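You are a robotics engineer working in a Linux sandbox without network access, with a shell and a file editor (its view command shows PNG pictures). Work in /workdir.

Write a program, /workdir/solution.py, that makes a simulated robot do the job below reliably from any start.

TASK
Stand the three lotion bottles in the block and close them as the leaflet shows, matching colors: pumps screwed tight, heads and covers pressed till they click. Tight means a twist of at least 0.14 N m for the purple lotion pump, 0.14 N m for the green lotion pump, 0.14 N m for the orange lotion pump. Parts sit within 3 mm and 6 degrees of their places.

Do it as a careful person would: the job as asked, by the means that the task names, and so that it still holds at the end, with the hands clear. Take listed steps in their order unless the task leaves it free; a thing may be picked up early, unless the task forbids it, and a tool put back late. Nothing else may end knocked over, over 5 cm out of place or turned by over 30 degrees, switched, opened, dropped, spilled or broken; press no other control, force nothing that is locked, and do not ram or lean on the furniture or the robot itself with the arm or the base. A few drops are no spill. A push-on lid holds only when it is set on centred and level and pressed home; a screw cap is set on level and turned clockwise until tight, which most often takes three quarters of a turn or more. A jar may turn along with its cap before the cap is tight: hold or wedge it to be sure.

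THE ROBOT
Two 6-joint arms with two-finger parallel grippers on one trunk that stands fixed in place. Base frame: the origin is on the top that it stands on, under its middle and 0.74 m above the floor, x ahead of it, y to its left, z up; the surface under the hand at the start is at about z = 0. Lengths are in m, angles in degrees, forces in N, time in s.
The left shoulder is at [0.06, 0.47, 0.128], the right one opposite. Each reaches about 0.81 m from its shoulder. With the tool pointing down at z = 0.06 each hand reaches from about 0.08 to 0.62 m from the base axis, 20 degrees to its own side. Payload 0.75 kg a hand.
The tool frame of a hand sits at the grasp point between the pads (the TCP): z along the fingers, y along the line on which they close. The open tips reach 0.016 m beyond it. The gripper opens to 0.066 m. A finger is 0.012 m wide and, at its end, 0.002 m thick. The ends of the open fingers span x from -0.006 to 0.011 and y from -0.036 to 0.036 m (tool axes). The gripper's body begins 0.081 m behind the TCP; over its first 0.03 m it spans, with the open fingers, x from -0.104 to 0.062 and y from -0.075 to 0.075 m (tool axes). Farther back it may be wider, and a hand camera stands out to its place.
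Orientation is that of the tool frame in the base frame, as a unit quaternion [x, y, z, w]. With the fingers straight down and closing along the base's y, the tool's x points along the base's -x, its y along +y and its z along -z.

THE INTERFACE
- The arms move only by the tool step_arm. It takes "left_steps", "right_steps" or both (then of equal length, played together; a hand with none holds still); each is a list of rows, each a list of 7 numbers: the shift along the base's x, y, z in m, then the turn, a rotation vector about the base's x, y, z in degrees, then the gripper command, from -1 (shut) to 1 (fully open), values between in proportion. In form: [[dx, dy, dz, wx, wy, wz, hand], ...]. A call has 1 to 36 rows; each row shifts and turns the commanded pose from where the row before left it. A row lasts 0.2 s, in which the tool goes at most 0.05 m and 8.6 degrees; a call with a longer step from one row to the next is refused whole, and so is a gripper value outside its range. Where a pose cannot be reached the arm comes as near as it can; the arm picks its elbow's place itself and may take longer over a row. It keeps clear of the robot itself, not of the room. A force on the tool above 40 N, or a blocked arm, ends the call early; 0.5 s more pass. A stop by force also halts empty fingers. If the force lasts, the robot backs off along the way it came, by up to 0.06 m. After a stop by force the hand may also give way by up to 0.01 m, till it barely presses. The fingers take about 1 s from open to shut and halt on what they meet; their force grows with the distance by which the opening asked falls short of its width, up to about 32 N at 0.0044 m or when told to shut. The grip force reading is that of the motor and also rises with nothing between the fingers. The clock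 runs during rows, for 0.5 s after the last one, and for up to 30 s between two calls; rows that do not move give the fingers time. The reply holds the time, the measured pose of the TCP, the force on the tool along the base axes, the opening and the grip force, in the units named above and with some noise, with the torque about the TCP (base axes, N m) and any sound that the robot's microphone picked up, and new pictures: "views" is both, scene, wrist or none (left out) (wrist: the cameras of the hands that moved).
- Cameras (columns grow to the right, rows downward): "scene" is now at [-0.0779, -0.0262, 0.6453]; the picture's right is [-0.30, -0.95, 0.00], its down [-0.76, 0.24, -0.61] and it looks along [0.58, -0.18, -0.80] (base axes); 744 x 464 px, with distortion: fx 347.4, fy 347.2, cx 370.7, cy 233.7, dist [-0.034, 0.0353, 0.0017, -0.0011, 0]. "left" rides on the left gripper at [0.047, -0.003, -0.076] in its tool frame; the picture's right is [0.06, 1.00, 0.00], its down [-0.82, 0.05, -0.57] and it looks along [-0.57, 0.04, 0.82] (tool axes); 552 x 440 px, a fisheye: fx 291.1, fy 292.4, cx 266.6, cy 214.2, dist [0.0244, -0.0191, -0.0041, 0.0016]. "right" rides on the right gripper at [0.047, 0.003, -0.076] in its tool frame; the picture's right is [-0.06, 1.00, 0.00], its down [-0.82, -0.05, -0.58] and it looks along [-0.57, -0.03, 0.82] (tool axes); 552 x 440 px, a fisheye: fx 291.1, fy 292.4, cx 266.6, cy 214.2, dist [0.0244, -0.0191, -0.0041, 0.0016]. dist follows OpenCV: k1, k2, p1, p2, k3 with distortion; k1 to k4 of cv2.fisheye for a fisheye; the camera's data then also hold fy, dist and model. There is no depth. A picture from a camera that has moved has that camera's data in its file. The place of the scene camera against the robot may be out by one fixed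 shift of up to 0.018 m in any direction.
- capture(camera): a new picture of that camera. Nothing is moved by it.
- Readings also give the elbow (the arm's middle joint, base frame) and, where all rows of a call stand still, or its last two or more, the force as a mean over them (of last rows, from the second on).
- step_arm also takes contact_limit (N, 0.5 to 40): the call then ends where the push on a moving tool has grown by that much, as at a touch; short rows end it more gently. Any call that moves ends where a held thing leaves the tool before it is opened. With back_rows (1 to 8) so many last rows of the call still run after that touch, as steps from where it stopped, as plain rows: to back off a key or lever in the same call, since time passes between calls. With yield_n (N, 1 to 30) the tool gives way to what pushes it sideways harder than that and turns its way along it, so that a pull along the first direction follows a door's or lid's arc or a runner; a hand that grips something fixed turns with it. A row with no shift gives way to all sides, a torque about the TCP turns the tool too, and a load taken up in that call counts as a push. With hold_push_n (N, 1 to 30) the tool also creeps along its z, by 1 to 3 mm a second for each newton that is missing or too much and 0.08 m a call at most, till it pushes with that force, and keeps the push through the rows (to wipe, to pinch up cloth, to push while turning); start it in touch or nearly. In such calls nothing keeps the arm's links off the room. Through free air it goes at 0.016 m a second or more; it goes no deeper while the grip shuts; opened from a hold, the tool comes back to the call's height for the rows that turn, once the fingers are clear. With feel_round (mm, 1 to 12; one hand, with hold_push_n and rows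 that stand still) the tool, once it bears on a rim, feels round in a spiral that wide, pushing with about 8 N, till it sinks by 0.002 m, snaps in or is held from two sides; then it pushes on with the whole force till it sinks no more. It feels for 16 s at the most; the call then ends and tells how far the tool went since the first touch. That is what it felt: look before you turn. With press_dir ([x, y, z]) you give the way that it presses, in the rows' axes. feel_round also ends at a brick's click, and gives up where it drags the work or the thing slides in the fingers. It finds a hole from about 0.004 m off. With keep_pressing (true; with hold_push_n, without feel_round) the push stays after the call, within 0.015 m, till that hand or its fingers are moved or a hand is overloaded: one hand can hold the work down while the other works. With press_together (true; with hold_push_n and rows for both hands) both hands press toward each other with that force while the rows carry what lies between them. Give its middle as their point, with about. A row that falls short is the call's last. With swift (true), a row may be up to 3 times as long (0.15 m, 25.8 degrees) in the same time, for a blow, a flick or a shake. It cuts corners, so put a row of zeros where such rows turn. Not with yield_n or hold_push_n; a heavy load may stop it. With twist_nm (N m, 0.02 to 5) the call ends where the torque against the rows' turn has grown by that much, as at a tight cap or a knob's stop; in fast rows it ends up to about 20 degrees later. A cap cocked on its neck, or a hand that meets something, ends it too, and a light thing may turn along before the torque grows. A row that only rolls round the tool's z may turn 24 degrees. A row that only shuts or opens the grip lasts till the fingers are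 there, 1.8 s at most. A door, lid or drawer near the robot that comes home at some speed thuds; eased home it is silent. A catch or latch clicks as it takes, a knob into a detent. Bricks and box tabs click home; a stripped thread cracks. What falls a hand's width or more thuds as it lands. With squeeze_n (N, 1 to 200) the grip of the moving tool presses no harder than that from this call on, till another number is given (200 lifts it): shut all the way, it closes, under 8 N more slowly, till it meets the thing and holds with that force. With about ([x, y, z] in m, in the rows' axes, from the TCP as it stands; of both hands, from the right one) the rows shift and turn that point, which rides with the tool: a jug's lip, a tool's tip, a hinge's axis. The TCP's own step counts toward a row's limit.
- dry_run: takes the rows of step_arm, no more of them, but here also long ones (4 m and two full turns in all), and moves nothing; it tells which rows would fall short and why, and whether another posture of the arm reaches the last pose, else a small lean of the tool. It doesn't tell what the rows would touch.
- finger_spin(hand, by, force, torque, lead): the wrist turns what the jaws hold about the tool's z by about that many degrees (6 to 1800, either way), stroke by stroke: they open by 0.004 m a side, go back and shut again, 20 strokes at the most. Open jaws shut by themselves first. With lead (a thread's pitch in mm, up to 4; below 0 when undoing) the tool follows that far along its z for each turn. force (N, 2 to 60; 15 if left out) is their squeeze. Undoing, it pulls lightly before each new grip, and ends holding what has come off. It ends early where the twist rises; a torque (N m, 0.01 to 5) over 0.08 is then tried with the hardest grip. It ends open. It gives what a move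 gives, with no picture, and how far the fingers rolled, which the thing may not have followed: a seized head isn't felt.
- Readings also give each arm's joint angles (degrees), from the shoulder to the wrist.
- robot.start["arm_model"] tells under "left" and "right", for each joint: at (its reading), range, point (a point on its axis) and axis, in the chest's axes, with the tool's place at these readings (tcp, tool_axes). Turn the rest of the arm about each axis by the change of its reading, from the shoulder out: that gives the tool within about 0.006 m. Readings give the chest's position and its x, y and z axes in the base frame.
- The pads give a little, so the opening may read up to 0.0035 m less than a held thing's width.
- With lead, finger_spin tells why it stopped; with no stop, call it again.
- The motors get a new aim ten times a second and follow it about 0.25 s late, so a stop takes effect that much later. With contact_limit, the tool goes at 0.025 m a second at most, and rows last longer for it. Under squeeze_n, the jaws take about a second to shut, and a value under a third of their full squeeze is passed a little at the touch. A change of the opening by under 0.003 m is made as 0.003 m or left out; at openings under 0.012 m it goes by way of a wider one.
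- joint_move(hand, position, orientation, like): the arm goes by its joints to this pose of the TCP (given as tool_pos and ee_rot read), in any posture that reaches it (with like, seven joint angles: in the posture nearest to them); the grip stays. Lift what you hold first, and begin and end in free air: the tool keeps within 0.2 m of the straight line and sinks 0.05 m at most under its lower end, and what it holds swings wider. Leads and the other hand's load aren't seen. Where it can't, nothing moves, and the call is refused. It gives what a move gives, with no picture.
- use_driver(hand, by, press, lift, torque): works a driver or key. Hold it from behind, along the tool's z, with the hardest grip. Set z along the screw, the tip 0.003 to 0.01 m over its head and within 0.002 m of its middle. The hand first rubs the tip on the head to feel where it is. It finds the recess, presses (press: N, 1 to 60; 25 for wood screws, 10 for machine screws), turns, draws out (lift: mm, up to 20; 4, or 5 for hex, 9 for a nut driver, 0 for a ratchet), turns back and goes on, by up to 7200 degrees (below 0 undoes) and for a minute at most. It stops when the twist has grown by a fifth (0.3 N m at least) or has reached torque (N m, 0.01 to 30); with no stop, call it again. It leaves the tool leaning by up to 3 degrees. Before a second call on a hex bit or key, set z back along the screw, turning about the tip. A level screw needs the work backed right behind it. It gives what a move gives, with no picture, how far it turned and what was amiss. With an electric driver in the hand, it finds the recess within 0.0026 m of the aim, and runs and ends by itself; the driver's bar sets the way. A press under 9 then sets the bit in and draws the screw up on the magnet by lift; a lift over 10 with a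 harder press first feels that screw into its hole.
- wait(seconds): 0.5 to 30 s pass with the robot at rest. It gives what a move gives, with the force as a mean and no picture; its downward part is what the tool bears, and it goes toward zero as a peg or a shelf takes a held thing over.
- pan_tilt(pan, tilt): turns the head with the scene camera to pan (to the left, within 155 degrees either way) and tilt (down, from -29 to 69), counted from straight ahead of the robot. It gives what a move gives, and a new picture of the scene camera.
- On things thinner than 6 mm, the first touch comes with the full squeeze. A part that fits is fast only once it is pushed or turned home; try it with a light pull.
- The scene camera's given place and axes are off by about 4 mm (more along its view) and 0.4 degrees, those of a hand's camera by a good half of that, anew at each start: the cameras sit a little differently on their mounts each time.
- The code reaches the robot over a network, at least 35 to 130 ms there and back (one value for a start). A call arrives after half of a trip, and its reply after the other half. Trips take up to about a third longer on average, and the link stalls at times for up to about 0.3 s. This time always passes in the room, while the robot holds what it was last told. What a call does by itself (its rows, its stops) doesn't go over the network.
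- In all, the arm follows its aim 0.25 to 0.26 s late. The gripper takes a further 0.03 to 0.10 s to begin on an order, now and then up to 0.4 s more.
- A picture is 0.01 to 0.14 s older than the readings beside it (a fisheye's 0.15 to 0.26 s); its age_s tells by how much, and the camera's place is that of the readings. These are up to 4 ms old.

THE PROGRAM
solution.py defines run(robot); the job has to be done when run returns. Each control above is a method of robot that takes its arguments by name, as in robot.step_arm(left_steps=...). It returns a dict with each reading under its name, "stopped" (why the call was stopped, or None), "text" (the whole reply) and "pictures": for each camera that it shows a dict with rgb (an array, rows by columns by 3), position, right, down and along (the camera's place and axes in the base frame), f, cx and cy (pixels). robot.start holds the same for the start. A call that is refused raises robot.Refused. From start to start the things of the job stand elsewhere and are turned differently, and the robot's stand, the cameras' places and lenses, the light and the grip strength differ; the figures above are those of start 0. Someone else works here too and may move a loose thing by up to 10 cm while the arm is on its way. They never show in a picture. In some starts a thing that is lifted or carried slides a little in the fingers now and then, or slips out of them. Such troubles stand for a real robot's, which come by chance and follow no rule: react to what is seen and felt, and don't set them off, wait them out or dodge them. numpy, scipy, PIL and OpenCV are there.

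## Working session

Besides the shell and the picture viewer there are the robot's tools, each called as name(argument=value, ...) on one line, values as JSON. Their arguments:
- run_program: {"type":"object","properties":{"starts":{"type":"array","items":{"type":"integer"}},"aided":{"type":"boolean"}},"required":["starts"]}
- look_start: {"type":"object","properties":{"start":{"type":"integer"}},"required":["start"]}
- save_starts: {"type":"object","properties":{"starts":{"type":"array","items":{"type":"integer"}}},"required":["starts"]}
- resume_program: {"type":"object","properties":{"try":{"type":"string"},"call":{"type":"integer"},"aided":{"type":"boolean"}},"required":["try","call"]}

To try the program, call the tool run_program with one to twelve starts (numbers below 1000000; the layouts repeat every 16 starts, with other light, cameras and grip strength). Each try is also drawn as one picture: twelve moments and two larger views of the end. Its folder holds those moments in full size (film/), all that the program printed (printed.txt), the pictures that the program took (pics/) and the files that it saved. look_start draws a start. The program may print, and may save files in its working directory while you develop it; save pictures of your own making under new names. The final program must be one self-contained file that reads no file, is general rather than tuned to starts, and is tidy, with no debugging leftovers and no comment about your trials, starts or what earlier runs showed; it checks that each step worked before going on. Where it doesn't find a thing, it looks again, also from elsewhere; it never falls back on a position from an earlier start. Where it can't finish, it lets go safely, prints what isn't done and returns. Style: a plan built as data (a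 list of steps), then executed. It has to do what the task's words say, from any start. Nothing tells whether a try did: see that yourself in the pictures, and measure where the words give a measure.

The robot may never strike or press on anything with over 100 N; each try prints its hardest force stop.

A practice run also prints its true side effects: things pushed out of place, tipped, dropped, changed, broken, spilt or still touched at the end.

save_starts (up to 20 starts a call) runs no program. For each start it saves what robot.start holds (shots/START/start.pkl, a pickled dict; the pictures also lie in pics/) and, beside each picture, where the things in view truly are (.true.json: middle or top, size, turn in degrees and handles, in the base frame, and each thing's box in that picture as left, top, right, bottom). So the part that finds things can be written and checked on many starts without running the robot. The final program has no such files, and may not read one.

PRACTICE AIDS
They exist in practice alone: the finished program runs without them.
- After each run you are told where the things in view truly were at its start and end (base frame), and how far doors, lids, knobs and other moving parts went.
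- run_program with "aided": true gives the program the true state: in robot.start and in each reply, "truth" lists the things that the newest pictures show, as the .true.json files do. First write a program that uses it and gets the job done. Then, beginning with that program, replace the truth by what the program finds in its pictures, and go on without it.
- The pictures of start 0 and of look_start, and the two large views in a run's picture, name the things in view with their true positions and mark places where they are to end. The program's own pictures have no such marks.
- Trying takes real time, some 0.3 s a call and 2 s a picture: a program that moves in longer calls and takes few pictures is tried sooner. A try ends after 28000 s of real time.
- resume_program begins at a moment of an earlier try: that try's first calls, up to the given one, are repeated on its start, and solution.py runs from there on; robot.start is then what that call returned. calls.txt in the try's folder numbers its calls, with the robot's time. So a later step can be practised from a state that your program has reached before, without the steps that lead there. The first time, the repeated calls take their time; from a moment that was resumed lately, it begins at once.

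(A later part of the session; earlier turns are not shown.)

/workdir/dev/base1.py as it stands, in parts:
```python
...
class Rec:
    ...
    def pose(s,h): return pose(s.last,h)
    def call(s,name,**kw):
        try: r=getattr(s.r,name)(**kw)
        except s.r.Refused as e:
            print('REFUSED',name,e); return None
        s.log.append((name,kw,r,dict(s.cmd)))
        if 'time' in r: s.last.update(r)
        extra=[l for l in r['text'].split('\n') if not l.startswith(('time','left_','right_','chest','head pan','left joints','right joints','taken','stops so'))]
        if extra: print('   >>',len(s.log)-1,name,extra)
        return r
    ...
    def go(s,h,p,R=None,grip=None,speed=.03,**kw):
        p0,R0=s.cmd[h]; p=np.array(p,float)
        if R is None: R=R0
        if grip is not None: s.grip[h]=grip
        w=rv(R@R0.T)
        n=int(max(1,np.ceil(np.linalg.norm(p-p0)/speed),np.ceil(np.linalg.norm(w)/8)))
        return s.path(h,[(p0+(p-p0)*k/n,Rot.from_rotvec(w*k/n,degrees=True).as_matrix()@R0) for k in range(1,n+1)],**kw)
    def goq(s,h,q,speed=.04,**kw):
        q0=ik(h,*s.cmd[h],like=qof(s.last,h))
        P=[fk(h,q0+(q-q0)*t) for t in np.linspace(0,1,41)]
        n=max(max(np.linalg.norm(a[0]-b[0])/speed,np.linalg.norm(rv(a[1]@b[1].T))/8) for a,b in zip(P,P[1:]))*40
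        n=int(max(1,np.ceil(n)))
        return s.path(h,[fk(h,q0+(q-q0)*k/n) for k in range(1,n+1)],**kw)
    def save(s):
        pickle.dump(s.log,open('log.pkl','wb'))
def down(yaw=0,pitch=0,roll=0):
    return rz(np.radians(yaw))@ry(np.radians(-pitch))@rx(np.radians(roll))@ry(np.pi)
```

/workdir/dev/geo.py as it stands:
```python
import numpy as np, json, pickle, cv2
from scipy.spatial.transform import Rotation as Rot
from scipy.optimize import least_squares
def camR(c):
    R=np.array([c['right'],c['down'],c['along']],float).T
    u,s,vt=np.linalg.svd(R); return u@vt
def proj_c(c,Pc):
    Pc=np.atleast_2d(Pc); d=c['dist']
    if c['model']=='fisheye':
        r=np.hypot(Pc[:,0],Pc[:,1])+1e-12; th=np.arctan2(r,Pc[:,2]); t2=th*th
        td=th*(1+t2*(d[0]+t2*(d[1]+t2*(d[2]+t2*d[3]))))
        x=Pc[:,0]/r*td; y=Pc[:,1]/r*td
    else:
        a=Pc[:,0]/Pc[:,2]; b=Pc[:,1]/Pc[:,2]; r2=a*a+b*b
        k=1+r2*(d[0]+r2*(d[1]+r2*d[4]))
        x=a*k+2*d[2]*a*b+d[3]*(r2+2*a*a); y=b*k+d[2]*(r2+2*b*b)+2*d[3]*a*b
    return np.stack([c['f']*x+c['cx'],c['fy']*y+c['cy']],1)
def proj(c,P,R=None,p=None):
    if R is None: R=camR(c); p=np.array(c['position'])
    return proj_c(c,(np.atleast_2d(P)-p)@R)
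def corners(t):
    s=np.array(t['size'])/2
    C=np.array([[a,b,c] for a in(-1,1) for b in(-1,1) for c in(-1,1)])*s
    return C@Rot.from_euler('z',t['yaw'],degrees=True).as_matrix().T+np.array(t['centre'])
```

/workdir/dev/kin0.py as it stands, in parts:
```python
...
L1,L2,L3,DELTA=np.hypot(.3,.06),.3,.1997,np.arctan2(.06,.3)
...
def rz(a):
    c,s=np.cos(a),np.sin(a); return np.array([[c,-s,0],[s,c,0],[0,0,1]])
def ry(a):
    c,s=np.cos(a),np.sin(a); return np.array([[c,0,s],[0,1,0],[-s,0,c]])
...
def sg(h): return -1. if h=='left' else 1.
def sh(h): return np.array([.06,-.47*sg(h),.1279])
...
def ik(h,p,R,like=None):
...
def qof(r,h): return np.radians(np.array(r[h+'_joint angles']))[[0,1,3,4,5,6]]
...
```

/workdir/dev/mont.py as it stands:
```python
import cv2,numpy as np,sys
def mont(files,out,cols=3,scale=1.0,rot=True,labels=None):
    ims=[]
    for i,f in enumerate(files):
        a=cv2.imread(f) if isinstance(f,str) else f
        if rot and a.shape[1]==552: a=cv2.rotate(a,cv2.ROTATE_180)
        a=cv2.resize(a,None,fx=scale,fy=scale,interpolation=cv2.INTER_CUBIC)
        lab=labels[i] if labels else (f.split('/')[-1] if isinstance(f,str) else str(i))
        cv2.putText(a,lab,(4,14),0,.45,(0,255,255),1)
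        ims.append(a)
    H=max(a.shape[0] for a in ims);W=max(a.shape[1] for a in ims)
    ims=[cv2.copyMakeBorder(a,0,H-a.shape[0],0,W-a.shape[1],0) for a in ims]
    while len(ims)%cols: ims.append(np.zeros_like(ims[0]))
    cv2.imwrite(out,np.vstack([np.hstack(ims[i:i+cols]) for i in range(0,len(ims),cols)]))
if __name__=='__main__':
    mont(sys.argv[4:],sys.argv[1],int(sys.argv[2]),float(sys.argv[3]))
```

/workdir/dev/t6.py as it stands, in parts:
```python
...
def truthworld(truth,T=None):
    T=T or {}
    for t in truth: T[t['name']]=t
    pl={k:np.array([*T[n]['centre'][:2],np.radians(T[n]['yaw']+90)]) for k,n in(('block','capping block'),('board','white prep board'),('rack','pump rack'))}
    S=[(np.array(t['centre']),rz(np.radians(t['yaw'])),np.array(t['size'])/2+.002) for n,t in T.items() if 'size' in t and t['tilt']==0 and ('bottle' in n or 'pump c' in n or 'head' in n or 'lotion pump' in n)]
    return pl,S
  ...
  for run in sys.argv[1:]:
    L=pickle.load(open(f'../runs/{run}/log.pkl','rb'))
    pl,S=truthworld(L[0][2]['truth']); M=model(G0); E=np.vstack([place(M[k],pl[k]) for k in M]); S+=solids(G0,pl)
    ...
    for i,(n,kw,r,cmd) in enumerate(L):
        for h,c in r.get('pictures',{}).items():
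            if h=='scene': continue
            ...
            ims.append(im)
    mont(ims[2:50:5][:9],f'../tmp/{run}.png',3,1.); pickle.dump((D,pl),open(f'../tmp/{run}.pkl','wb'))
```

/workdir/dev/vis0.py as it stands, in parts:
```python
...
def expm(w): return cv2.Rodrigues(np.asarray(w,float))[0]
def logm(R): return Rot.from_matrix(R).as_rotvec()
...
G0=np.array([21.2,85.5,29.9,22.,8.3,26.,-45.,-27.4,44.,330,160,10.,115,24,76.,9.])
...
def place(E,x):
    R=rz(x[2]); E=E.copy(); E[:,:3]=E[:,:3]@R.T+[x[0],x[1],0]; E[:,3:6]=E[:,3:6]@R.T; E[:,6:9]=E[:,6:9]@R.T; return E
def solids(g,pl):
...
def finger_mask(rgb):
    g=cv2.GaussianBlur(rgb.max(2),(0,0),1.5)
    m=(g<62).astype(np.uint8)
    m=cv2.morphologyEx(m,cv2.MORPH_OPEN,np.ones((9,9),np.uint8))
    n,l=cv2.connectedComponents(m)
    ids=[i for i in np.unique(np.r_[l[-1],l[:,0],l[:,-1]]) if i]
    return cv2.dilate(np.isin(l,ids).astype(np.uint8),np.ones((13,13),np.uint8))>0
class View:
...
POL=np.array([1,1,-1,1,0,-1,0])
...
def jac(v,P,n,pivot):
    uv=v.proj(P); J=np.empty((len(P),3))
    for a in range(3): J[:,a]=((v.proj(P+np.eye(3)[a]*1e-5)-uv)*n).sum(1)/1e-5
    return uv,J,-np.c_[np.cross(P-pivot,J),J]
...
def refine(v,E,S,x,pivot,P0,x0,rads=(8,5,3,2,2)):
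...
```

View /workdir/tmp/004_start2.png

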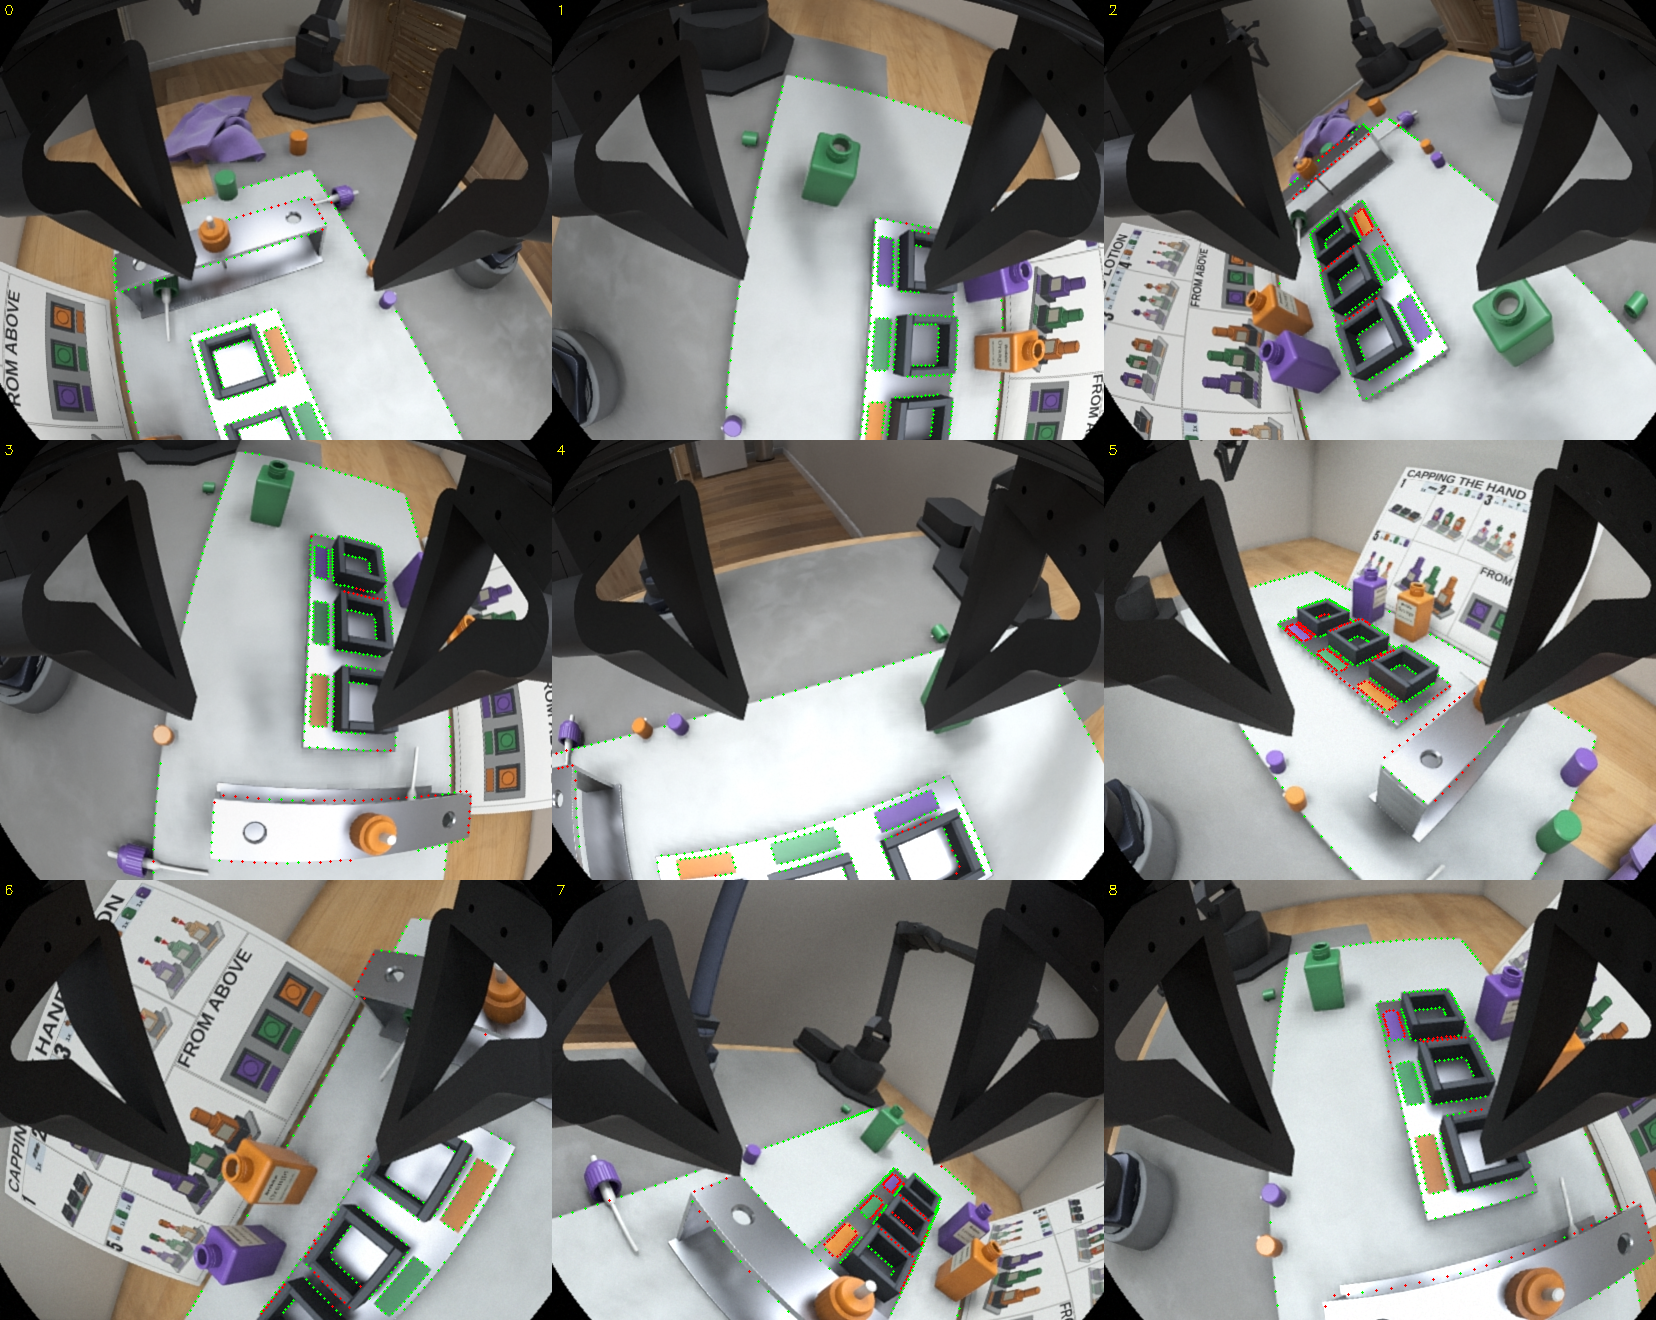

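```bash
cd /workdir/dev; cat > t7.py <<'EOF'
import sys,pickle,time
from vis0 import *
from t6 import truthworld
from geo import proj
np.set_printoptions(precision=2,suppress=True,linewidth=200)
# geometry bundle adjustment: free pose per picture, shared dims
import vis0
vis0.POL[3]=0
def model2(g):
    zt,s,o,i,cx,pw,x1,x2,top,bl,bw,bz,rl,rw,rz_,hx,hy,ob=g/1000
    def rect2(cx,cy,hx,hy,z,n1,n2,kind):
        out=[]
        for a in(-1,1):
            t=np.linspace(-.88,.88,n2); out.append(np.c_[np.full(n2,cx+a*hx),cy+t*hy,np.full(n2,z),np.tile([0,1,0,a,0,0,kind],(n2,1))])
            t=np.linspace(-.88,.88,n1); out.append(np.c_[cx+t*hx,np.full(n1,cy+a*hy),np.full(n1,z),np.tile([1,0,0,0,a,0,kind],(n1,1))])
        return np.vstack(out)
    E=[]
    for n in(-1,0,1):
        E+=[rect2(cx,n*s,o,o,top,11,11,0),rect2(cx,n*s,ob,ob,zt,11,11,1),rect2(cx,n*s,i,i,zt,8,8,2),rect2((x1+x2)/2,n*s,(x2-x1)/2,pw,zt,3,10,3)]
    E.append(rect2(0,0,hx,hy,zt,12,30,4))
    return {'block':np.vstack(E),'board':rect2(0,0,bw,bl,bz,26,54,5),'rack':rect2(0,0,rl,rw,rz_,28,6,6)}
names='zt,s,o,i,cx,pw,x1,x2,top,bl,bw,bz,rl,rw,rz,hx,hy,ob'.split(',')
g=np.r_[21.2,85.5,29.9,22.,8.3,26.,-45.,-27.4,44.,330,160,10.,115,22,76.,50,132,29.9]; g0=g.copy()
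sd=np.full(18,5.); sd[[9,11]]=.02
runs=sys.argv[1:]; V=[]; PL={}
for run in runs:
    L=pickle.load(open(f'../runs/{run}/log.pkl','rb')); D,pl=pickle.load(open(f'../tmp/{run}.pkl','rb')); _,S=truthworld(L[0][2]['truth']); PL[run]=pl
    for d in D:
        c=L[d['i']][2]['pictures'][d['h']]; v=View(c,finger_mask(c['rgb'])); d['v']=v; d['run']=run; d['S']=S+solids(G0,pl); V.append(d)
    del L
for it in range(5):
    NP=18+6*len(runs); H=np.zeros((NP,NP)); b=np.zeros(NP)
    def world(g,run,dp=np.zeros(6)):
        M=model2(g); pl=PL[run]
        return np.vstack([place(M['block'],pl['block']+dp[:3]),place(M['board'],pl['board']),place(M['rack'],pl['rack']+dp[3:])])
    W={r:world(g,r) for r in runs}
    dW={r:np.array([(world(g+np.eye(18)[k]*.01,r)-W[r])[:,:3]/.01 for k in range(18)]+[(world(g,r,np.eye(6)[k]*1e-5)-W[r])[:,:3]/1e-5 for k in range(6)]) for r in runs}
    rr=[]
    for d in V:
        v=d['v']; E=np.c_[W[d['run']],np.arange(len(W[d['run']]))]
        d['x'],d['C'],d['sc'],d['N'],info=refine(v,E,d['S'],d['x'],d['pivot'],np.diag(1/np.r_[[.1]*3,[.02]*3]**2),np.zeros(6),(3,2))
        F,m,n,w0,r=info; w=w0/(1+(r/.7)**2)**2
        uv,J3,J=jac(v,F[:,:3],n,d['pivot']+d['x'][3:])
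        Jg=np.einsum('knj,nj->nk',dW[d['run']][:,F[:,10].astype(int)],J3)
        A=np.zeros((len(F),NP)); A[:,:18]=Jg[:,:18]; k=runs.index(d['run']); A[:,18+6*k:24+6*k]=Jg[:,18:]
        Hx=np.linalg.inv(J.T@(J*w[:,None])+np.eye(6)*1e2); B=A.T@(J*w[:,None])
        H+=A.T@(A*w[:,None])-B@Hx@B.T; b+=A.T@(w*r)-B@Hx@(J.T@(w*r)); rr.append(np.c_[F[:,9],r,w0])
    H[:18,:18]+=np.diag(1/sd**2); b[:18]-=(g-g0)/sd**2
    dx=np.linalg.solve(H,b); g=g+dx[:18]
    for k,r in enumerate(runs): PL[r]['block']=PL[r]['block']+dx[18+6*k:21+6*k]; PL[r]['rack']=PL[r]['rack']+dx[21+6*k:24+6*k]
    rr=np.vstack(rr)
print(dict(zip(names,g.round(2).tolist())))
for k in range(7): a=rr[(rr[:,0]==k)&(rr[:,2]>.3),1]; print(k,len(a),np.median(a).round(2),np.median(abs(a)).round(2),np.mean(abs(a)<1).round(2))
for r in runs: print({k:(v*[1000,1000,57.3]).round(1).tolist() for k,v in PL[r].items()})
for d in V: d.pop('v');d.pop('S');d.pop('info')
pickle.dump(V,open('../tmp/V.pkl','wb'))
EOF
python3 t7.py 004_start2 004_start0 004_start13
cat > t8.py <<'EOF'
from vis0 import *
import pickle
from scipy.optimize import least_squares
np.set_printoptions(precision=2,suppress=True,linewidth=200)
V=pickle.load(open('../tmp/V.pkl','rb'))
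def axes(h,q):
    s=sg(h); Z=rz(s*q[0]); S=sh(h); E=S+Z@(L1*ry(q[1]+DELTA)[:,2]); F=Z@ry(q[1]+q[2]); W=E+L2*F[:,2]; G=F@rz(s*q[3]); R=G@ry(q[4])@rz(s*q[5])
    return np.array([S,S,E,W,W,W]),np.array([[0,0,s],Z[:,1],Z[:,1],s*F[:,2],G[:,1],s*R[:,2]]),W+L3*R[:,2],R
def feats(h,q,qc,sets):
    P,A,p,R=axes(h,q); J=np.c_[A,np.cross(A,p-P)].T; cols=[];sd=[]
    def add(M,s): cols.append(M); sd.extend(np.broadcast_to(s,M.shape[1]))
    add(J,.05)
    if 'tool' in sets: add(np.kron(np.eye(2),R),[.01]*3+[.005]*3)
    if 'toolr' in sets: add(np.kron(np.eye(2),R),[.1]*3+[.02]*3)
    if 'base' in sets: add(np.r_[np.c_[np.eye(3),np.zeros((3,3))],np.c_[np.cross(np.eye(3),p-P[0]).T,np.eye(3)]],[.02]*3+[.02]*3)
    if 'grav' in sets:
        tau=np.array([0,np.hypot(*(P[3]-P[0])[:2])+.5*np.hypot(*(P[2]-P[0])[:2])*np.sign(q[1]+DELTA),.3*np.sin(q[1]+q[2]),0,0,0])
        g=np.cross(p-P,[0,0,-1]); t2=(g*A).sum(1); c=np.cross(R[:,0],[0,0,-1])@A.T*.05
        add((J*tau)[:,1:3],.1); add((J*t2)[:,1:5],.1); add((J*c)[:,3:],.1)
    if 'sin' in sets: add(J*np.sin(q),.02); add(J*np.cos(q),.02)
    if 'lag' in sets: add(J*(q-qc),.5)
    if 'len' in sets: add(np.r_[np.zeros((3,2)),np.c_[(P[2]-P[0])/L1,(P[3]-P[2])/L2]],.005)
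    return np.hstack(cols),np.array(sd)
if __name__=='__main__':
 for sets in [('tool',),('tool','base'),('toolr','base'),('tool','grav'),('tool','base','grav'),('tool','base','grav','len'),('tool','base','grav','sin'),('tool','base','grav','lag')]:
  print(sets)
  for run in ['004_start0','004_start2','004_start13']:
    for h in('left','right'):
        D=[d for d in V if d['run']==run and d['h']==h and abs(d['q']-d['qc']).max()<.25]
        F=[feats(h,d['q'],d['qc'],sets) for d in D]; sd=F[0][1]; w=np.ones(len(D))
        for it in range(8):
            Ws=[np.linalg.inv(d['C']*.3+np.diag(np.r_[[.001]*3,[.0003]*3]**2))*k for d,k in zip(D,w)]
            H=sum(f[0].T@W@f[0] for f,W in zip(F,Ws))+np.diag(1/sd**2); th=np.linalg.solve(H,sum(f[0].T@W@d['x'] for f,W,d in zip(F,Ws,D)))
            r=np.array([d['x']-f[0]@th for f,d in zip(F,D)]); m=np.array([a@W@a/k for a,W,k in zip(r,Ws,w)]); w=1/(1+m/np.median(m)/3)**2
        print('  ',run,h[0],len(D),'mad deg',np.degrees(np.median(abs(r[:,:3]),0)),'mm',np.median(abs(r[:,3:]),0)*1000,'off',np.degrees(th[:6]).round(1), (np.r_[np.degrees(th[6:9]),th[9:12]*1e3,np.degrees(th[12:15]),th[15:18]*1e3].round(1),) if sets==('tool','base','grav') else '', th[18:].round(3) if sets==('tool','base','grav') else '')
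EOF
python3 t8.py
```

```text
{'zt': 20.99, 's': 85.24, 'o': 29.71, 'i': 21.8, 'cx': 8.23, 'pw': 26.01, 'x1': -44.79, 'x2': -26.86, 'top': 44.86, 'bl': 330.0, 'bw': 159.51, 'bz': 10.0, 'rl': 115.19, 'rw': 22.0, 'rz': 77.02, 'hx': 49.6, 'hy': 131.75, 'ob': 29.73}
0 6459 0.0 0.1 0.98
1 6136 0.0 0.11 0.97
2 4334 -0.01 0.12 0.97
3 8424 0.02 0.13 0.99
4 7362 -0.01 0.28 0.92
5 8414 -0.0 0.07 1.0
6 4340 -0.04 0.22 0.91
{'block': [346.1, 90.0, 0.0], 'board': [326.0, 90.0, 0.0], 'rack': [336.1, -110.5, 0.0]}
{'block': [346.0, -9.9, -0.0], 'board': [326.0, -10.0, 0.0], 'rack': [336.1, -210.4, -0.0]}
{'block': [315.9, 75.0, 0.8], 'board': [326.0, 90.0, 0.0], 'rack': [336.1, -110.5, -0.0]}
('tool',)
   004_start0 l 22 mad deg [0.12 0.09 0.12] mm [0.99 0.95 0.66] off [-2.6 -1.1 -0.   6.6  1.6 -0.6]  
   004_start0 r 23 mad deg [0.08 0.14 0.1 ] mm [0.88 0.77 0.74] off [ 2.1  0.4 -0.5 -4.4 -0.9  1.2]  
   004_start2 l 24 mad deg [0.09 0.12 0.05] mm [0.6  0.67 0.99] off [ 0.3 -0.7  0.9  0.6 -2.   0.1]  
   004_start2 r 24 mad deg [0.09 0.17 0.1 ] mm [1.1  0.65 0.75] off [-0.3  0.4 -0.6 -1.   1.9  4. ]  
   004_start13 l 25 mad deg [0.15 0.16 0.09] mm [1.44 1.56 1.82] off [ 2.  -1.   0.6 -2.5 -2.8  2.5]  
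   004_start13 r 24 mad deg [0.14 0.36 0.23] mm [1.54 0.58 1.06] off [-1.9 -0.7 -0.1  4.3  2.   0.4]  
('tool', 'base')
   004_start0 l 22 mad deg [0.07 0.03 0.05] mm [0.24 0.19 0.36] off [-1.6  0.  -0.8  6.2  1.5  0.1]  
   004_start0 r 23 mad deg [0.04 0.04 0.05] mm [0.28 0.21 0.22] off [ 1.1  0.5 -0.4 -3.9 -0.9  0.4]  
   004_start2 l 24 mad deg [0.04 0.03 0.04] mm [0.19 0.15 0.18] off [-0.2 -0.2  0.4  0.7 -2.2 -0.4]  
   004_start2 r 24 mad deg [0.04 0.07 0.04] mm [0.22 0.15 0.27] off [ 0.2 -0.1  0.1 -0.9  1.7  4.5]  
   004_start13 l 25 mad deg [0.06 0.03 0.05] mm [0.35 0.17 0.23] off [ 0.8 -0.6 -0.4 -2.8 -2.6  1.4]  
   004_start13 r 24 mad deg [0.04 0.05 0.04] mm [0.27 0.29 0.31] off [-0.8 -0.3 -0.4  3.8  1.8  1.2]  
('toolr', 'base')
   004_start0 l 22 mad deg [0.07 0.03 0.05] mm [0.24 0.19 0.36] off [-1.6  0.  -0.8  6.2  1.5  0. ]  
   004_start0 r 23 mad deg [0.04 0.04 0.05] mm [0.28 0.21 0.23] off [ 1.1  0.5 -0.4 -3.9 -0.9  0.1]  
   004_start2 l 24 mad deg [0.04 0.03 0.04] mm [0.19 0.16 0.18] off [-0.2 -0.2  0.4  0.7 -2.2 -0.1]  
   004_start2 r 24 mad deg [0.04 0.07 0.04] mm [0.22 0.15 0.27] off [ 0.2 -0.1  0.1 -0.9  1.7  0.9]  
   004_start13 l 25 mad deg [0.06 0.03 0.05] mm [0.35 0.17 0.23] off [ 0.8 -0.6 -0.4 -2.8 -2.6  0.3]  
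   004_start13 r 24 mad deg [0.04 0.05 0.04] mm [0.27 0.29 0.31] off [-0.8 -0.3 -0.4  3.8  1.8  0.2]  
('tool', 'grav')
   004_start0 l 22 mad deg [0.08 0.12 0.1 ] mm [0.96 0.61 0.39] off [-2.6 -2.1  2.5  6.6  1.3 -0.6]  
   004_start0 r 23 mad deg [0.09 0.13 0.09] mm [0.94 0.69 0.57] off [ 2.1  0.1 -0.9 -4.4 -1.   1.2]  
   004_start2 l 24 mad deg [0.14 0.14 0.06] mm [0.68 0.9  0.31] off [ 0.3 -1.5  2.8  0.6 -2.5  0.1]  
   004_start2 r 24 mad deg [0.1  0.16 0.09] mm [0.82 0.52 0.32] off [-0.3  1.1 -3.3 -1.   2.3  4. ]  
   004_start13 l 25 mad deg [0.2  0.14 0.09] mm [1.27 1.52 0.59] off [ 2.  -2.   4.2 -2.5 -2.9  2.5]  
   004_start13 r 24 mad deg [0.1  0.38 0.2 ] mm [1.47 0.35 1.06] off [-2.  -1.3 -0.9  4.4  2.1  0.3]  
('tool', 'base', 'grav')
   004_start0 l 22 mad deg [0.04 0.02 0.04] mm [0.16 0.17 0.23] off [-1.6 -0.1 -0.9  6.2  1.6  0. ] (array([ 0.1,  0.1, -0. ,  2.2,  0.2, -3.6, -0.6,  0.1,  0.3,  2.4,  5.5, -1.6]),) [-0.01  0.02  0.03 -0.01  0.01 -0.03  0.04  0.03 -0.01]
   004_start0 r 23 mad deg [0.05 0.04 0.05] mm [0.2  0.21 0.22] off [ 1.1  0.3 -1.8 -3.9 -0.9  0.4] (array([-0.2, -0.2,  0. ,  0.8, -0.2, -2. , -0.4, -0.4,  0.2, -4.4,  2.8, -0.6]),) [-0.    0.05  0.    0.02 -0.02 -0.03  0.02  0.   -0.01]
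   004_start2 l 24 mad deg [0.03 0.04 0.04] mm [0.21 0.2  0.24] off [-0.2 -0.  -0.   0.7 -2.2 -0.4] (array([ 0. , -0.1,  0. ,  1.6, -0.5, -2.9,  0.1, -0.1,  0. , -5.4,  1.3,  2.8]),) [ 0.01  0.   -0.01  0.01  0.01 -0.    0.01  0.03  0.01]
   004_start2 r 24 mad deg [0.02 0.06 0.04] mm [0.19 0.14 0.23] off [ 0.2 -0.  -0.2 -0.9  1.8  4.5] (array([-0.2,  0.1,  0.2, -2.6, -0.3,  1.3, -0.2, -0.1,  0. ,  6.1, -0.2,  0.8]),) [ 0.   -0.01 -0.    0.01  0.   -0.02 -0.   -0.   -0.01]
   004_start13 l 25 mad deg [0.04 0.03 0.04] mm [0.34 0.19 0.2 ] off [ 0.8 -0.7 -0.8 -2.8 -2.6  1.4] (array([ -0. ,   0. ,  -0.1,  -1. ,  -0.5,  -3.3,   0.3,   0.7,  -0.1, -11.4,  -0.9,   0.2]),) [ 0.01 -0.01 -0.01  0.03 -0.02 -0.03  0.01  0.02  0.04]
   004_start13 r 24 mad deg [0.04 0.05 0.04] mm [0.26 0.22 0.25] off [-0.8 -0.1 -0.9  3.8  2.   1.2] (array([-0.1,  0.1,  0. , -1.9,  0.1,  0.8,  0.3,  0.4, -0.1,  5.9, -5.2,  0.4]),) [-0.01  0.02  0.    0.01 -0.   -0.04  0.01  0.01 -0.03]
('tool', 'base', 'grav', 'len')
   004_start0 l 22 mad deg [0.04 0.03 0.05] mm [0.28 0.24 0.18] off [-1.6 -0.3 -1.   6.2  1.5  0. ]  
   004_start0 r 23 mad deg [0.05 0.04 0.05] mm [0.23 0.19 0.21] off [ 1.1  0.2 -1.5 -3.9 -0.9  0.4]  
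   004_start2 l 24 mad deg [0.03 0.03 0.03] mm [0.17 0.16 0.25] off [-0.2 -0.1  0.1  0.7 -2.1 -0.4]  
   004_start2 r 24 mad deg [0.02 0.06 0.03] mm [0.21 0.13 0.18] off [ 0.2 -0.2  0.1 -0.9  1.7  4.5]  
   004_start13 l 25 mad deg [0.05 0.04 0.04] mm [0.21 0.25 0.15] off [ 0.8 -0.8 -0.4 -2.8 -2.6  1.4]  
   004_start13 r 24 mad deg [0.03 0.05 0.04] mm [0.25 0.22 0.23] off [-0.8 -0.2 -0.8  3.8  2.   1.2]  
('tool', 'base', 'grav', 'sin')
   004_start0 l 22 mad deg [0.03 0.03 0.05] mm [0.19 0.19 0.17] off [-1.5 -0.1 -1.5  6.1  1.6  0.1]  
   004_start0 r 23 mad deg [0.04 0.03 0.05] mm [0.19 0.16 0.2 ] off [ 1.2 -0.2 -0.6 -3.5 -1.3  0.4]  
   004_start2 l 24 mad deg [0.03 0.04 0.04] mm [0.17 0.14 0.27] off [-0.1 -0.4  0.2  0.8 -2.1 -0.4]  
   004_start2 r 24 mad deg [0.02 0.06 0.04] mm [0.19 0.12 0.16] off [ 0.3 -0.4 -0.1 -1.2  1.9  4.5]  
   004_start13 l 25 mad deg [0.04 0.03 0.04] mm [0.27 0.16 0.17] off [ 0.7 -0.1 -0.5 -2.5 -2.   1.4]  
   004_start13 r 24 mad deg [0.03 0.06 0.04] mm [0.21 0.19 0.22] off [-1.  -1.  -0.3  3.9  1.9  1.2]  
('tool', 'base', 'grav', 'lag')
   004_start0 l 22 mad deg [0.04 0.03 0.03] mm [0.19 0.2  0.2 ] off [-1.6 -0.1 -0.7  6.2  1.6  0.1]  
   004_start0 r 23 mad deg [0.04 0.03 0.04] mm [0.17 0.22 0.19] off [ 1.1  0.3 -1.6 -4.  -0.9  0.4]  
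   004_start2 l 24 mad deg [0.04 0.04 0.04] mm [0.21 0.17 0.23] off [-0.2 -0.1 -0.4  0.7 -2.2 -0.4]  
   004_start2 r 24 mad deg [0.03 0.07 0.03] mm [0.2  0.13 0.24] off [ 0.2 -0.  -0.2 -0.9  1.8  4.5]  
   004_start13 l 25 mad deg [0.04 0.03 0.04] mm [0.39 0.17 0.17] off [ 0.8 -0.7 -0.8 -2.8 -2.6  1.4]  
   004_start13 r 24 mad deg [0.04 0.06 0.04] mm [0.21 0.18 0.23] off [-0.8 -0.1 -0.7  3.8  1.9  1.2]  
```

```bash
cd /workdir/dev
cat > t9.py <<'EOF'
from t8 import *
def calib(run,h,sets=('tool','base')):
    D=[d for d in V if d['run']==run and d['h']==h and abs(d['q']-d['qc']).max()<.25]
    F=[feats(h,d['q'],d['qc'],sets) for d in D]; sd=F[0][1]; w=np.ones(len(D))
    for it in range(8):
        Ws=[np.linalg.inv(d['C']*.3+np.diag(np.r_[[.001]*3,[.0003]*3]**2))*k for d,k in zip(D,w)]
        H=sum(f[0].T@W@f[0] for f,W in zip(F,Ws))+np.diag(1/sd**2); th=np.linalg.solve(H,sum(f[0].T@W@d['x'] for f,W,d in zip(F,Ws,D)))
        r=np.array([d['x']-f[0]@th for f,d in zip(F,D)]); m=np.array([a@W@a/k for a,W,k in zip(r,Ws,w)]); w=1/(1+m/np.median(m)/3)**2
    th[6:12]=0; return th
if __name__=='__main__':
 for run in ['004_start2','004_start13','004_start0']:
  L=pickle.load(open(f'../runs/{run}/log.pkl','rb'))
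  for h in('left','right'):
    if run=='004_start0' and h=='left': continue
    th=calib(run,h)
    def true(r):
        q=qof(r,h); p,R=pose(r,h); x=feats(h,q,q,('tool','base'))[0]@th; return p+x[3:],expm(x[:3])@R
    p0,R0=pose(L[0][2],h); P0,Q0=true(L[0][2]); A=[];B=[]
    for i,(n,kw,r,cmd) in enumerate(L):
        if n=='step_arm' and h+'_steps' in kw and kw.get('views'):
            p,R=pose(r,h); P,Q=true(r); pc,Rc=cmd[h]
            A.append(np.r_[(p-pc)*1e3,np.degrees(logm(R@Rc.T))]); B.append(np.r_[(P-(pc+P0-p0))*1e3,np.degrees(logm(Q@(Rc@R0.T@Q0).T))])
    print(run,h,'read',np.mean(A,0),np.std(A,0),'\n      true',np.mean(B,0),np.std(B,0))
EOF
python3 t9.py
```

```text
004_start2 left read [ 0.28  0.04  0.14 -0.9   2.31  3.39] [ 4.99  2.12  5.79 11.4   8.24 17.37] 
      true [ 0.05  1.29  1.33 -2.97  1.91  3.34] [ 5.    2.76  5.62 11.72  8.33 16.96]
004_start2 right read [-0.96 -1.49 -5.11 -1.17  0.99  0.13] [1.46 2.15 8.19 1.1  0.78 0.46] 
      true [-0.31 -0.47 -7.78 -3.09  1.57  0.65] [2.86 2.69 9.04 1.95 2.16 1.39]
004_start13 left read [-0.75  0.45  3.73  0.96  0.75  0.04] [1.25 1.99 3.27 0.84 0.88 0.59] 
      true [-0.89  1.93  5.27 -0.08 -3.08 -0.52] [2.54 4.18 5.36 2.65 2.05 1.01]
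004_start13 right read [ 0.44 -0.11 -6.39 -1.24  0.85  0.13] [1.22 1.65 6.27 1.09 0.83 0.47] 
      true [ 5.13 -4.62 -6.29  0.35  4.   -0.07] [3.33 3.18 7.04 3.45 2.99 2.4 ]
004_start0 right read [-0.33 -2.14 -5.53 -1.11  0.95 -0.04] [1.66 1.88 4.48 0.66 0.7  0.23] 
      true [-2.53  1.11 -6.93 -3.37 -2.14  1.62] [2.09 2.65 4.66 3.58 2.37 1.51]
```

```bash
cd /workdir/dev; cat > t10.py <<'EOF'
from t8 import *
for run in ['004_start2','004_start13']:
  L=pickle.load(open(f'../runs/{run}/log.pkl','rb'))
  for h in('left','right'):
    p0,R0=pose(L[0][2],h); rows=[]
    for i,(n,kw,r,cmd) in enumerate(L):
        if n=='step_arm' and h+'_steps' in kw: rows.append((cmd[h],qof(r,h),kw.get('views') and not (i+1<len(L) and L[i+1][3] and np.allclose(L[i+1][3][h][0],cmd[h][0]) and h+'_steps' in L[i+1][1]),pose(r,h)))
    def build(x):
        out=[];prev=None
        for (pc,Rc),q,use,(p,R) in rows:
            qc=ik(h,pc+x[:3],Rc@R0.T@expm(x[3:6])@ry(np.pi),like=q)
            if qc is None: qc=q
            if use and prev is not None and q[2]>.7:
                P,A,tp,Rr=axes(h,q)
                g=np.array([0,np.sin(q[1]+DELTA),0,0,0,0]); f=np.sin(q[1]+q[2]); 
                t=(np.cross(Rr[:,2],[0,0,-1])@A.T); c=np.cross(Rr[:,0],[0,0,-1])@A.T
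                d=np.clip((qc-prev)/.04,-1,1)
                out.append((q-qc,d,g[1],f,t,c))
            prev=qc
        return out
    def res(x,show=False):
        o=build(x); R_=[]
        for j in range(6):
            y=np.degrees([a[0][j] for a in o])
            X=np.array([[a[1][j]]+([a[2]] if j==1 else [])+([a[3]] if j in(1,2) else [])+([a[4][j]] if 0<j<5 else [])+([a[5][j]] if j>2 else []) for a in o])
            k=np.linalg.lstsq(X,y,rcond=None)[0]; R_.append(y-X@k)
            if show: print('   j',j,k,'rms',np.std(y-X@k).round(2),'of',np.std(y).round(2))
        return np.concatenate(R_)
    r=least_squares(res,np.zeros(6),x_scale=.001); print(run,h,r.x[:3]*1e3,np.degrees(r.x[3:])); res(r.x,True)
EOF
python3 t10.py
```

```text
004_start2 left [-1.65  1.33 10.79] [-0.55 -0.23 -0.23]
   j 0 [-0.11] rms 0.12 of 0.16
   j 1 [-0.91  1.25  0.83  0.58] rms 0.34 of 0.88
   j 2 [-0.47  0.05 -0.05] rms 0.26 of 0.51
   j 3 [-0.04  0.46 -0.06] rms 0.14 of 0.19
   j 4 [-0.18  0.45 -0.04] rms 0.22 of 0.3
   j 5 [-0.23 -0.23] rms 0.21 of 0.29
004_start2 right [-1.42 -1.04  6.54] [ 0.42 -0.26  0.05]
   j 0 [-0.14] rms 0.09 of 0.16
   j 1 [-0.93  1.31  0.41  0.93] rms 0.33 of 0.98
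   j 2 [-0.43  0.58 -0.27] rms 0.23 of 0.5
   j 3 [-0.16  0.25  0.03] rms 0.24 of 0.31
   j 4 [-0.22  0.12  0.22] rms 0.17 of 0.32
   j 5 [-0.3  -0.46] rms 0.27 of 0.35
004_start13 left [-1.22  1.62  9.07] [-0.27 -0.3  -0.08]
   j 0 [-0.2] rms 0.22 of 0.28
   j 1 [-0.72  1.07  0.91  0.48] rms 0.33 of 0.62
   j 2 [-0.26  0.06 -0.95] rms 0.37 of 0.53
   j 3 [-0.01  0.9  -0.05] rms 0.15 of 0.28
   j 4 [-0.11  0.89  0.24] rms 0.29 of 0.37
   j 5 [-0.34 -0.38] rms 0.27 of 0.4
004_start13 right [ 0.22 -1.65  6.06] [ 0.16 -0.33  0.17]
   j 0 [-0.15] rms 0.13 of 0.19
   j 1 [-0.9   1.21  0.64  0.84] rms 0.28 of 0.86
   j 2 [-0.26  0.22 -0.58] rms 0.21 of 0.39
   j 3 [-0.1   0.67  0.12] rms 0.19 of 0.31
   j 4 [-0.15  0.58  0.05] rms 0.2 of 0.31
   j 5 [-0.19 -0.1 ] rms 0.22 of 0.27
```

```bash
cd /workdir/dev; cat > t11.py <<'EOF'
from t8 import *
X0={('004_start2','left'):[-1.65,1.33,10.79,-.55,-.23,-.23],('004_start2','right'):[-1.42,-1.04,6.54,.42,-.26,.05],('004_start13','left'):[-1.22,1.62,9.07,-.27,-.3,-.08],('004_start13','right'):[.22,-1.65,6.06,.16,-.33,.17]}
for run in ['004_start2','004_start13']:
  L=pickle.load(open(f'../runs/{run}/log.pkl','rb'))
  for h in('left','right'):
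    p0,R0=pose(L[0][2],h); rows=[]
    for i,(n,kw,r,cmd) in enumerate(L):
        if n=='step_arm' and h+'_steps' in kw and not (i+1<len(L) and np.allclose(L[i+1][3][h][0],cmd[h][0]) and h+'_steps' in L[i+1][1]):
            q=qof(r,h); P,A,tp,R=axes(h,q); J=np.c_[np.cross(A,tp-P),A]
            F=np.r_[r.get(h+'_mean force',r[h+'_force']),r[h+'_torque']]
            rows.append((cmd[h],q,J@F,A,R,3 if kw.get('views') else 1))
    def res(x,show=False):
        Q=[ik(h,c[0]+x[:3],c[1]@R0.T@expm(x[3:6])@ry(np.pi),like=q) for c,q,*_ in rows]; out=[]
        for j in range(6):
            y=[];X=[]
            for qc,(c,q,tau,A,R,w) in zip(Q,rows):
                if q[2]<.75: continue
                t=np.cross(R[:,2],[0,0,-1])@A[j]; cx=np.cross(R[:,0],[0,0,-1])@A[j]
                y.append(w*np.degrees(q-qc)[j]); X.append(w*np.array([tau[j]]+([np.sin(q[1]+DELTA)] if j==1 else [])+([np.sin(q[1]+q[2])] if j in(1,2) else [])+([t] if 0<j<5 else [])+([cx] if j>2 else [])))
            X=np.array(X);y=np.array(y);k=np.linalg.lstsq(X,y,rcond=None)[0]; out.append(y-X@k)
            if show: print('   j',j,k,'rms',np.std(y-X@k).round(2),'of',np.std(y).round(2),'tau pct',np.percentile([r[2][j] for r in rows],[3,25,75,97]))
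        return np.concatenate(out)
    r=least_squares(res,np.zeros(6),x_scale=.001); print(run,h,r.x[:3]*1e3,np.degrees(r.x[3:])); res(r.x,True)
EOF
python3 t11.py
```

```text
004_start2 left [-1.    0.63 10.33] [-0.55 -0.31 -0.24]
   j 0 [0.11] rms 0.19 of 0.19 tau pct [-0.53 -0.15  0.12  0.47]
   j 1 [-0.94  1.34  0.86  1.03] rms 0.96 of 1.48 tau pct [-0.84 -0.41  0.78  1.22]
   j 2 [ 0.28  0.32 -0.33] rms 0.3 of 0.71 tau pct [-2.12 -1.76  1.55  2.19]
   j 3 [-0.06  0.48 -0.18] rms 0.19 of 0.28 tau pct [-0.23 -0.08  0.05  0.19]
   j 4 [-0.13  0.61 -0.03] rms 0.3 of 0.42 tau pct [-1.5  -1.2   0.86  1.44]
   j 5 [3.44 0.43] rms 0.4 of 0.43 tau pct [-0.05 -0.01  0.02  0.05]
004_start2 right [-1.35 -1.78  6.6 ] [ 0.35 -0.19 -0.02]
   j 0 [0.25] rms 0.25 of 0.26 tau pct [-0.42 -0.17  0.17  0.48]
   j 1 [-0.7   0.84  0.71  1.12] rms 1.31 of 1.73 tau pct [-1.01 -0.4   0.76  1.16]
   j 2 [ 0.28  0.33 -0.09] rms 0.3 of 0.75 tau pct [-2.15 -1.37  1.85  2.23]
   j 3 [0.05 0.71 0.16] rms 0.34 of 0.39 tau pct [-0.19 -0.09  0.07  0.18]
   j 4 [-0.11  0.22  0.26] rms 0.36 of 0.49 tau pct [-1.55 -0.89  1.13  1.44]
   j 5 [ 2.15 -0.24] rms 0.42 of 0.46 tau pct [-0.05 -0.02  0.02  0.05]
004_start13 left [-1.01  1.3  10.12] [-0.29 -0.16 -0.13]
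   j 0 [-0.05] rms 0.37 of 0.37 tau pct [-0.41 -0.15  0.18  0.56]
   j 1 [-0.84  1.06  1.1   0.65] rms 0.93 of 1.15 tau pct [-0.91 -0.29  0.79  1.19]
   j 2 [ 0.19  0.25 -0.81] rms 0.45 of 0.68 tau pct [-2.09 -1.66  1.56  2.08]
   j 3 [-0.06  0.66  0.15] rms 0.19 of 0.32 tau pct [-0.21 -0.06  0.09  0.23]
   j 4 [-0.09  0.45  0.31] rms 0.36 of 0.5 tau pct [-1.5  -1.11  0.83  1.38]
   j 5 [ 0.88 -0.29] rms 0.5 of 0.51 tau pct [-0.05 -0.02  0.02  0.04]
004_start13 right [ 1.12 -0.45  5.17] [ 0.14 -0.24  0.13]
   j 0 [0.05] rms 0.27 of 0.27 tau pct [-0.55 -0.18  0.17  0.37]
   j 1 [-0.84  0.21  0.92  1.27] rms 1.1 of 1.59 tau pct [-0.88 -0.37  0.66  1.03]
   j 2 [ 0.26  0.23 -0.12] rms 0.4 of 0.74 tau pct [-1.98 -1.29  1.56  1.88]
   j 3 [-0.15  0.94  0.26] rms 0.27 of 0.46 tau pct [-0.22 -0.08  0.07  0.18]
   j 4 [-0.21  0.75  0.03] rms 0.35 of 0.6 tau pct [-1.38 -0.84  0.95  1.28]
   j 5 [ 2.62 -0.18] rms 0.32 of 0.36 tau pct [-0.04 -0.02  0.01  0.05]
```

```bash
cd /workdir; cat dev/kin0.py dev/base1.py | sed "s/if extra: print/extra=[e for e in extra if 'hardest' not in e]\n        if extra: print/" > solution.py; cat >> solution.py <<'EOF'
import sys
def run(robot):
    sys.stdout=open('dbg.txt','w')
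    s=Rec(robot)
    def jm(h,p,R,like=None):
        p=np.array(p,float); q=ik(h,p,R,like)
        s.cmd[h]=(p,R)
        r=s.call('joint_move',hand=h,position=list(p),orientation=list(Rot.from_matrix(R).as_quat()),like=list(np.insert(np.degrees(q),2,0)))
        print('jm',h,r['time'],np.degrees(q),np.degrees(qof(r,h)-q),(s.pose(h)[0]-p)*1e3)
    jm('right',[.27,-.2,.25],down(60))
    jm('left',[.27,.14,.2],down(-57))
    R=rz(np.radians(75))@ry(np.radians(-50))@ry(np.pi)
    jm('right',[.245,-.02,.17],R)
    for g in(1,-1):
        s.go('left',[.27,.14,.2],grip=g,still=5)
        for a in(-150,-90,-45,0,45,90,150) if g>0 else (90,0,-90):
            s.goq('left',ik('left',np.array([.27,.14,.2]),down(-57+a)),still=3)
            s.call('wait',seconds=.5); s.call('capture',camera='right')
    jm('right',[.27,-.2,.25],down(60))
    jm('left',[.25,.1,.15],down(0))
    for g in(1,.5,.2,-.1,-.5,-1):
        s.go('left',[.25,.1,.15],grip=g,still=6,views='wrist')
    s.go('left',[.23,.1,.06],still=3)
    for z in list(np.arange(.04,-.012,-.004))+list(np.arange(-.008,.05,.008)):
        s.go('left',[.23,.1,z],still=3); print('     ',np.degrees(qof(s.last,'left')-ik('left',*s.cmd['left'])),s.last.get('left_mean force'))
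    s.go('left',[.23,.1,.04],still=3)
    r=s.go('left',[.23,.1,.0],contact_limit=5)
    s.go('left',[.23,.1,.04],still=3)
    r=s.go('left',[.23,.1,.03],still=3)
    r=s.go('left',[.23,.1,.03],still=20,hold_push_n=15); print(r['text'])
    r=s.go('left',[.23,.1,.03],still=5)
    r=s.go('left',[.23,.1,.09],still=5)
    s.save(); sys.stdout.flush()
EOF
```

```text
(no output)
```

run_program(starts=[2], aided=true)

```text
start 2: the program ran to its end; ended at 113 s after 72 calls; force stops 7, the hardest at 63 N; side effects: none; picture: runs/005_start2/film.png
truly, at the start (base frame, m): capping block middle [0.346, 0.09, 0.027], turned -90.0 degrees; purple lotion bottle middle [0.437, 0.162, 0.053], turned 11.0 degrees; green lotion bottle middle [0.237, 0.251, 0.053], turned 85.0 degrees; orange lotion bottle middle [0.455, 0.08, 0.053], turned -86.0 degrees; purple lotion pump middle [0.171, -0.166, 0.016], turned -177.0 degrees; purple pump head middle [0.175, -0.002, 0.019], turned -76.0 degrees; purple pump cover middle [0.39, -0.225, 0.027], turned 161.0 degrees; green lotion pump middle [0.412, -0.085, 0.028], turned 172.0 degrees; green pump head middle [0.145, 0.3, 0.009], turned -87.0 degrees; green pump cover middle [0.303, -0.234, 0.028], turned 138.0 degrees; orange lotion pump middle [0.336, -0.11, 0.066], turned -90.0 degrees; orange pump head middle [0.169, -0.045, 0.019], turned -135.0 degrees; orange pump cover middle [0.163, -0.301, 0.018], turned -83.0 degrees; pump rack middle [0.336, -0.11, 0.043], turned -90.0 degrees; white prep board middle [0.326, 0.09, 0.005], turned -90.0 degrees; guest towel middle [0.296, -0.403, 0.019], its own corners [[0.24, -0.294, 0.003], [0.224, -0.432, 0.019], [0.186, -0.512, 0.007], [0.314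, -0.306, 0.05]], 33% lying open
truly, at the end (base frame, m): capping block middle [0.346, 0.09, 0.027], turned -90.0 degrees; purple lotion bottle middle [0.437, 0.162, 0.053], turned 11.0 degrees; green lotion bottle middle [0.237, 0.251, 0.053], turned 85.0 degrees; orange lotion bottle middle [0.455, 0.08, 0.053], turned -86.0 degrees; purple lotion pump middle [0.171, -0.178, 0.016], turned -91.0 degrees; purple pump head middle [0.175, -0.002, 0.019], turned -76.0 degrees; purple pump cover middle [0.39, -0.225, 0.027], turned 162.0 degrees; green lotion pump middle [0.412, -0.085, 0.028], turned 172.0 degrees; green pump head middle [0.145, 0.3, 0.009], turned -87.0 degrees; green pump cover middle [0.303, -0.234, 0.028], turned 138.0 degrees; orange lotion pump middle [0.336, -0.11, 0.066], turned -90.0 degrees; orange pump head middle [0.169, -0.045, 0.019], turned -135.0 degrees; orange pump cover middle [0.163, -0.301, 0.018], turned -83.0 degrees; white prep board middle [0.326, 0.09, 0.005], turned -90.0 degrees; pump rack middle [0.336, -0.11, 0.043], turned -90.0 degrees; guest towel middle [0.296, -0.403, 0.019], its own corners [[0.24, -0.294, 0.003], [0.224, -0.432, 0.019], [0.186, -0.512, 0.007], [0.314, -0.306, 0.05]], 33% lying open
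```

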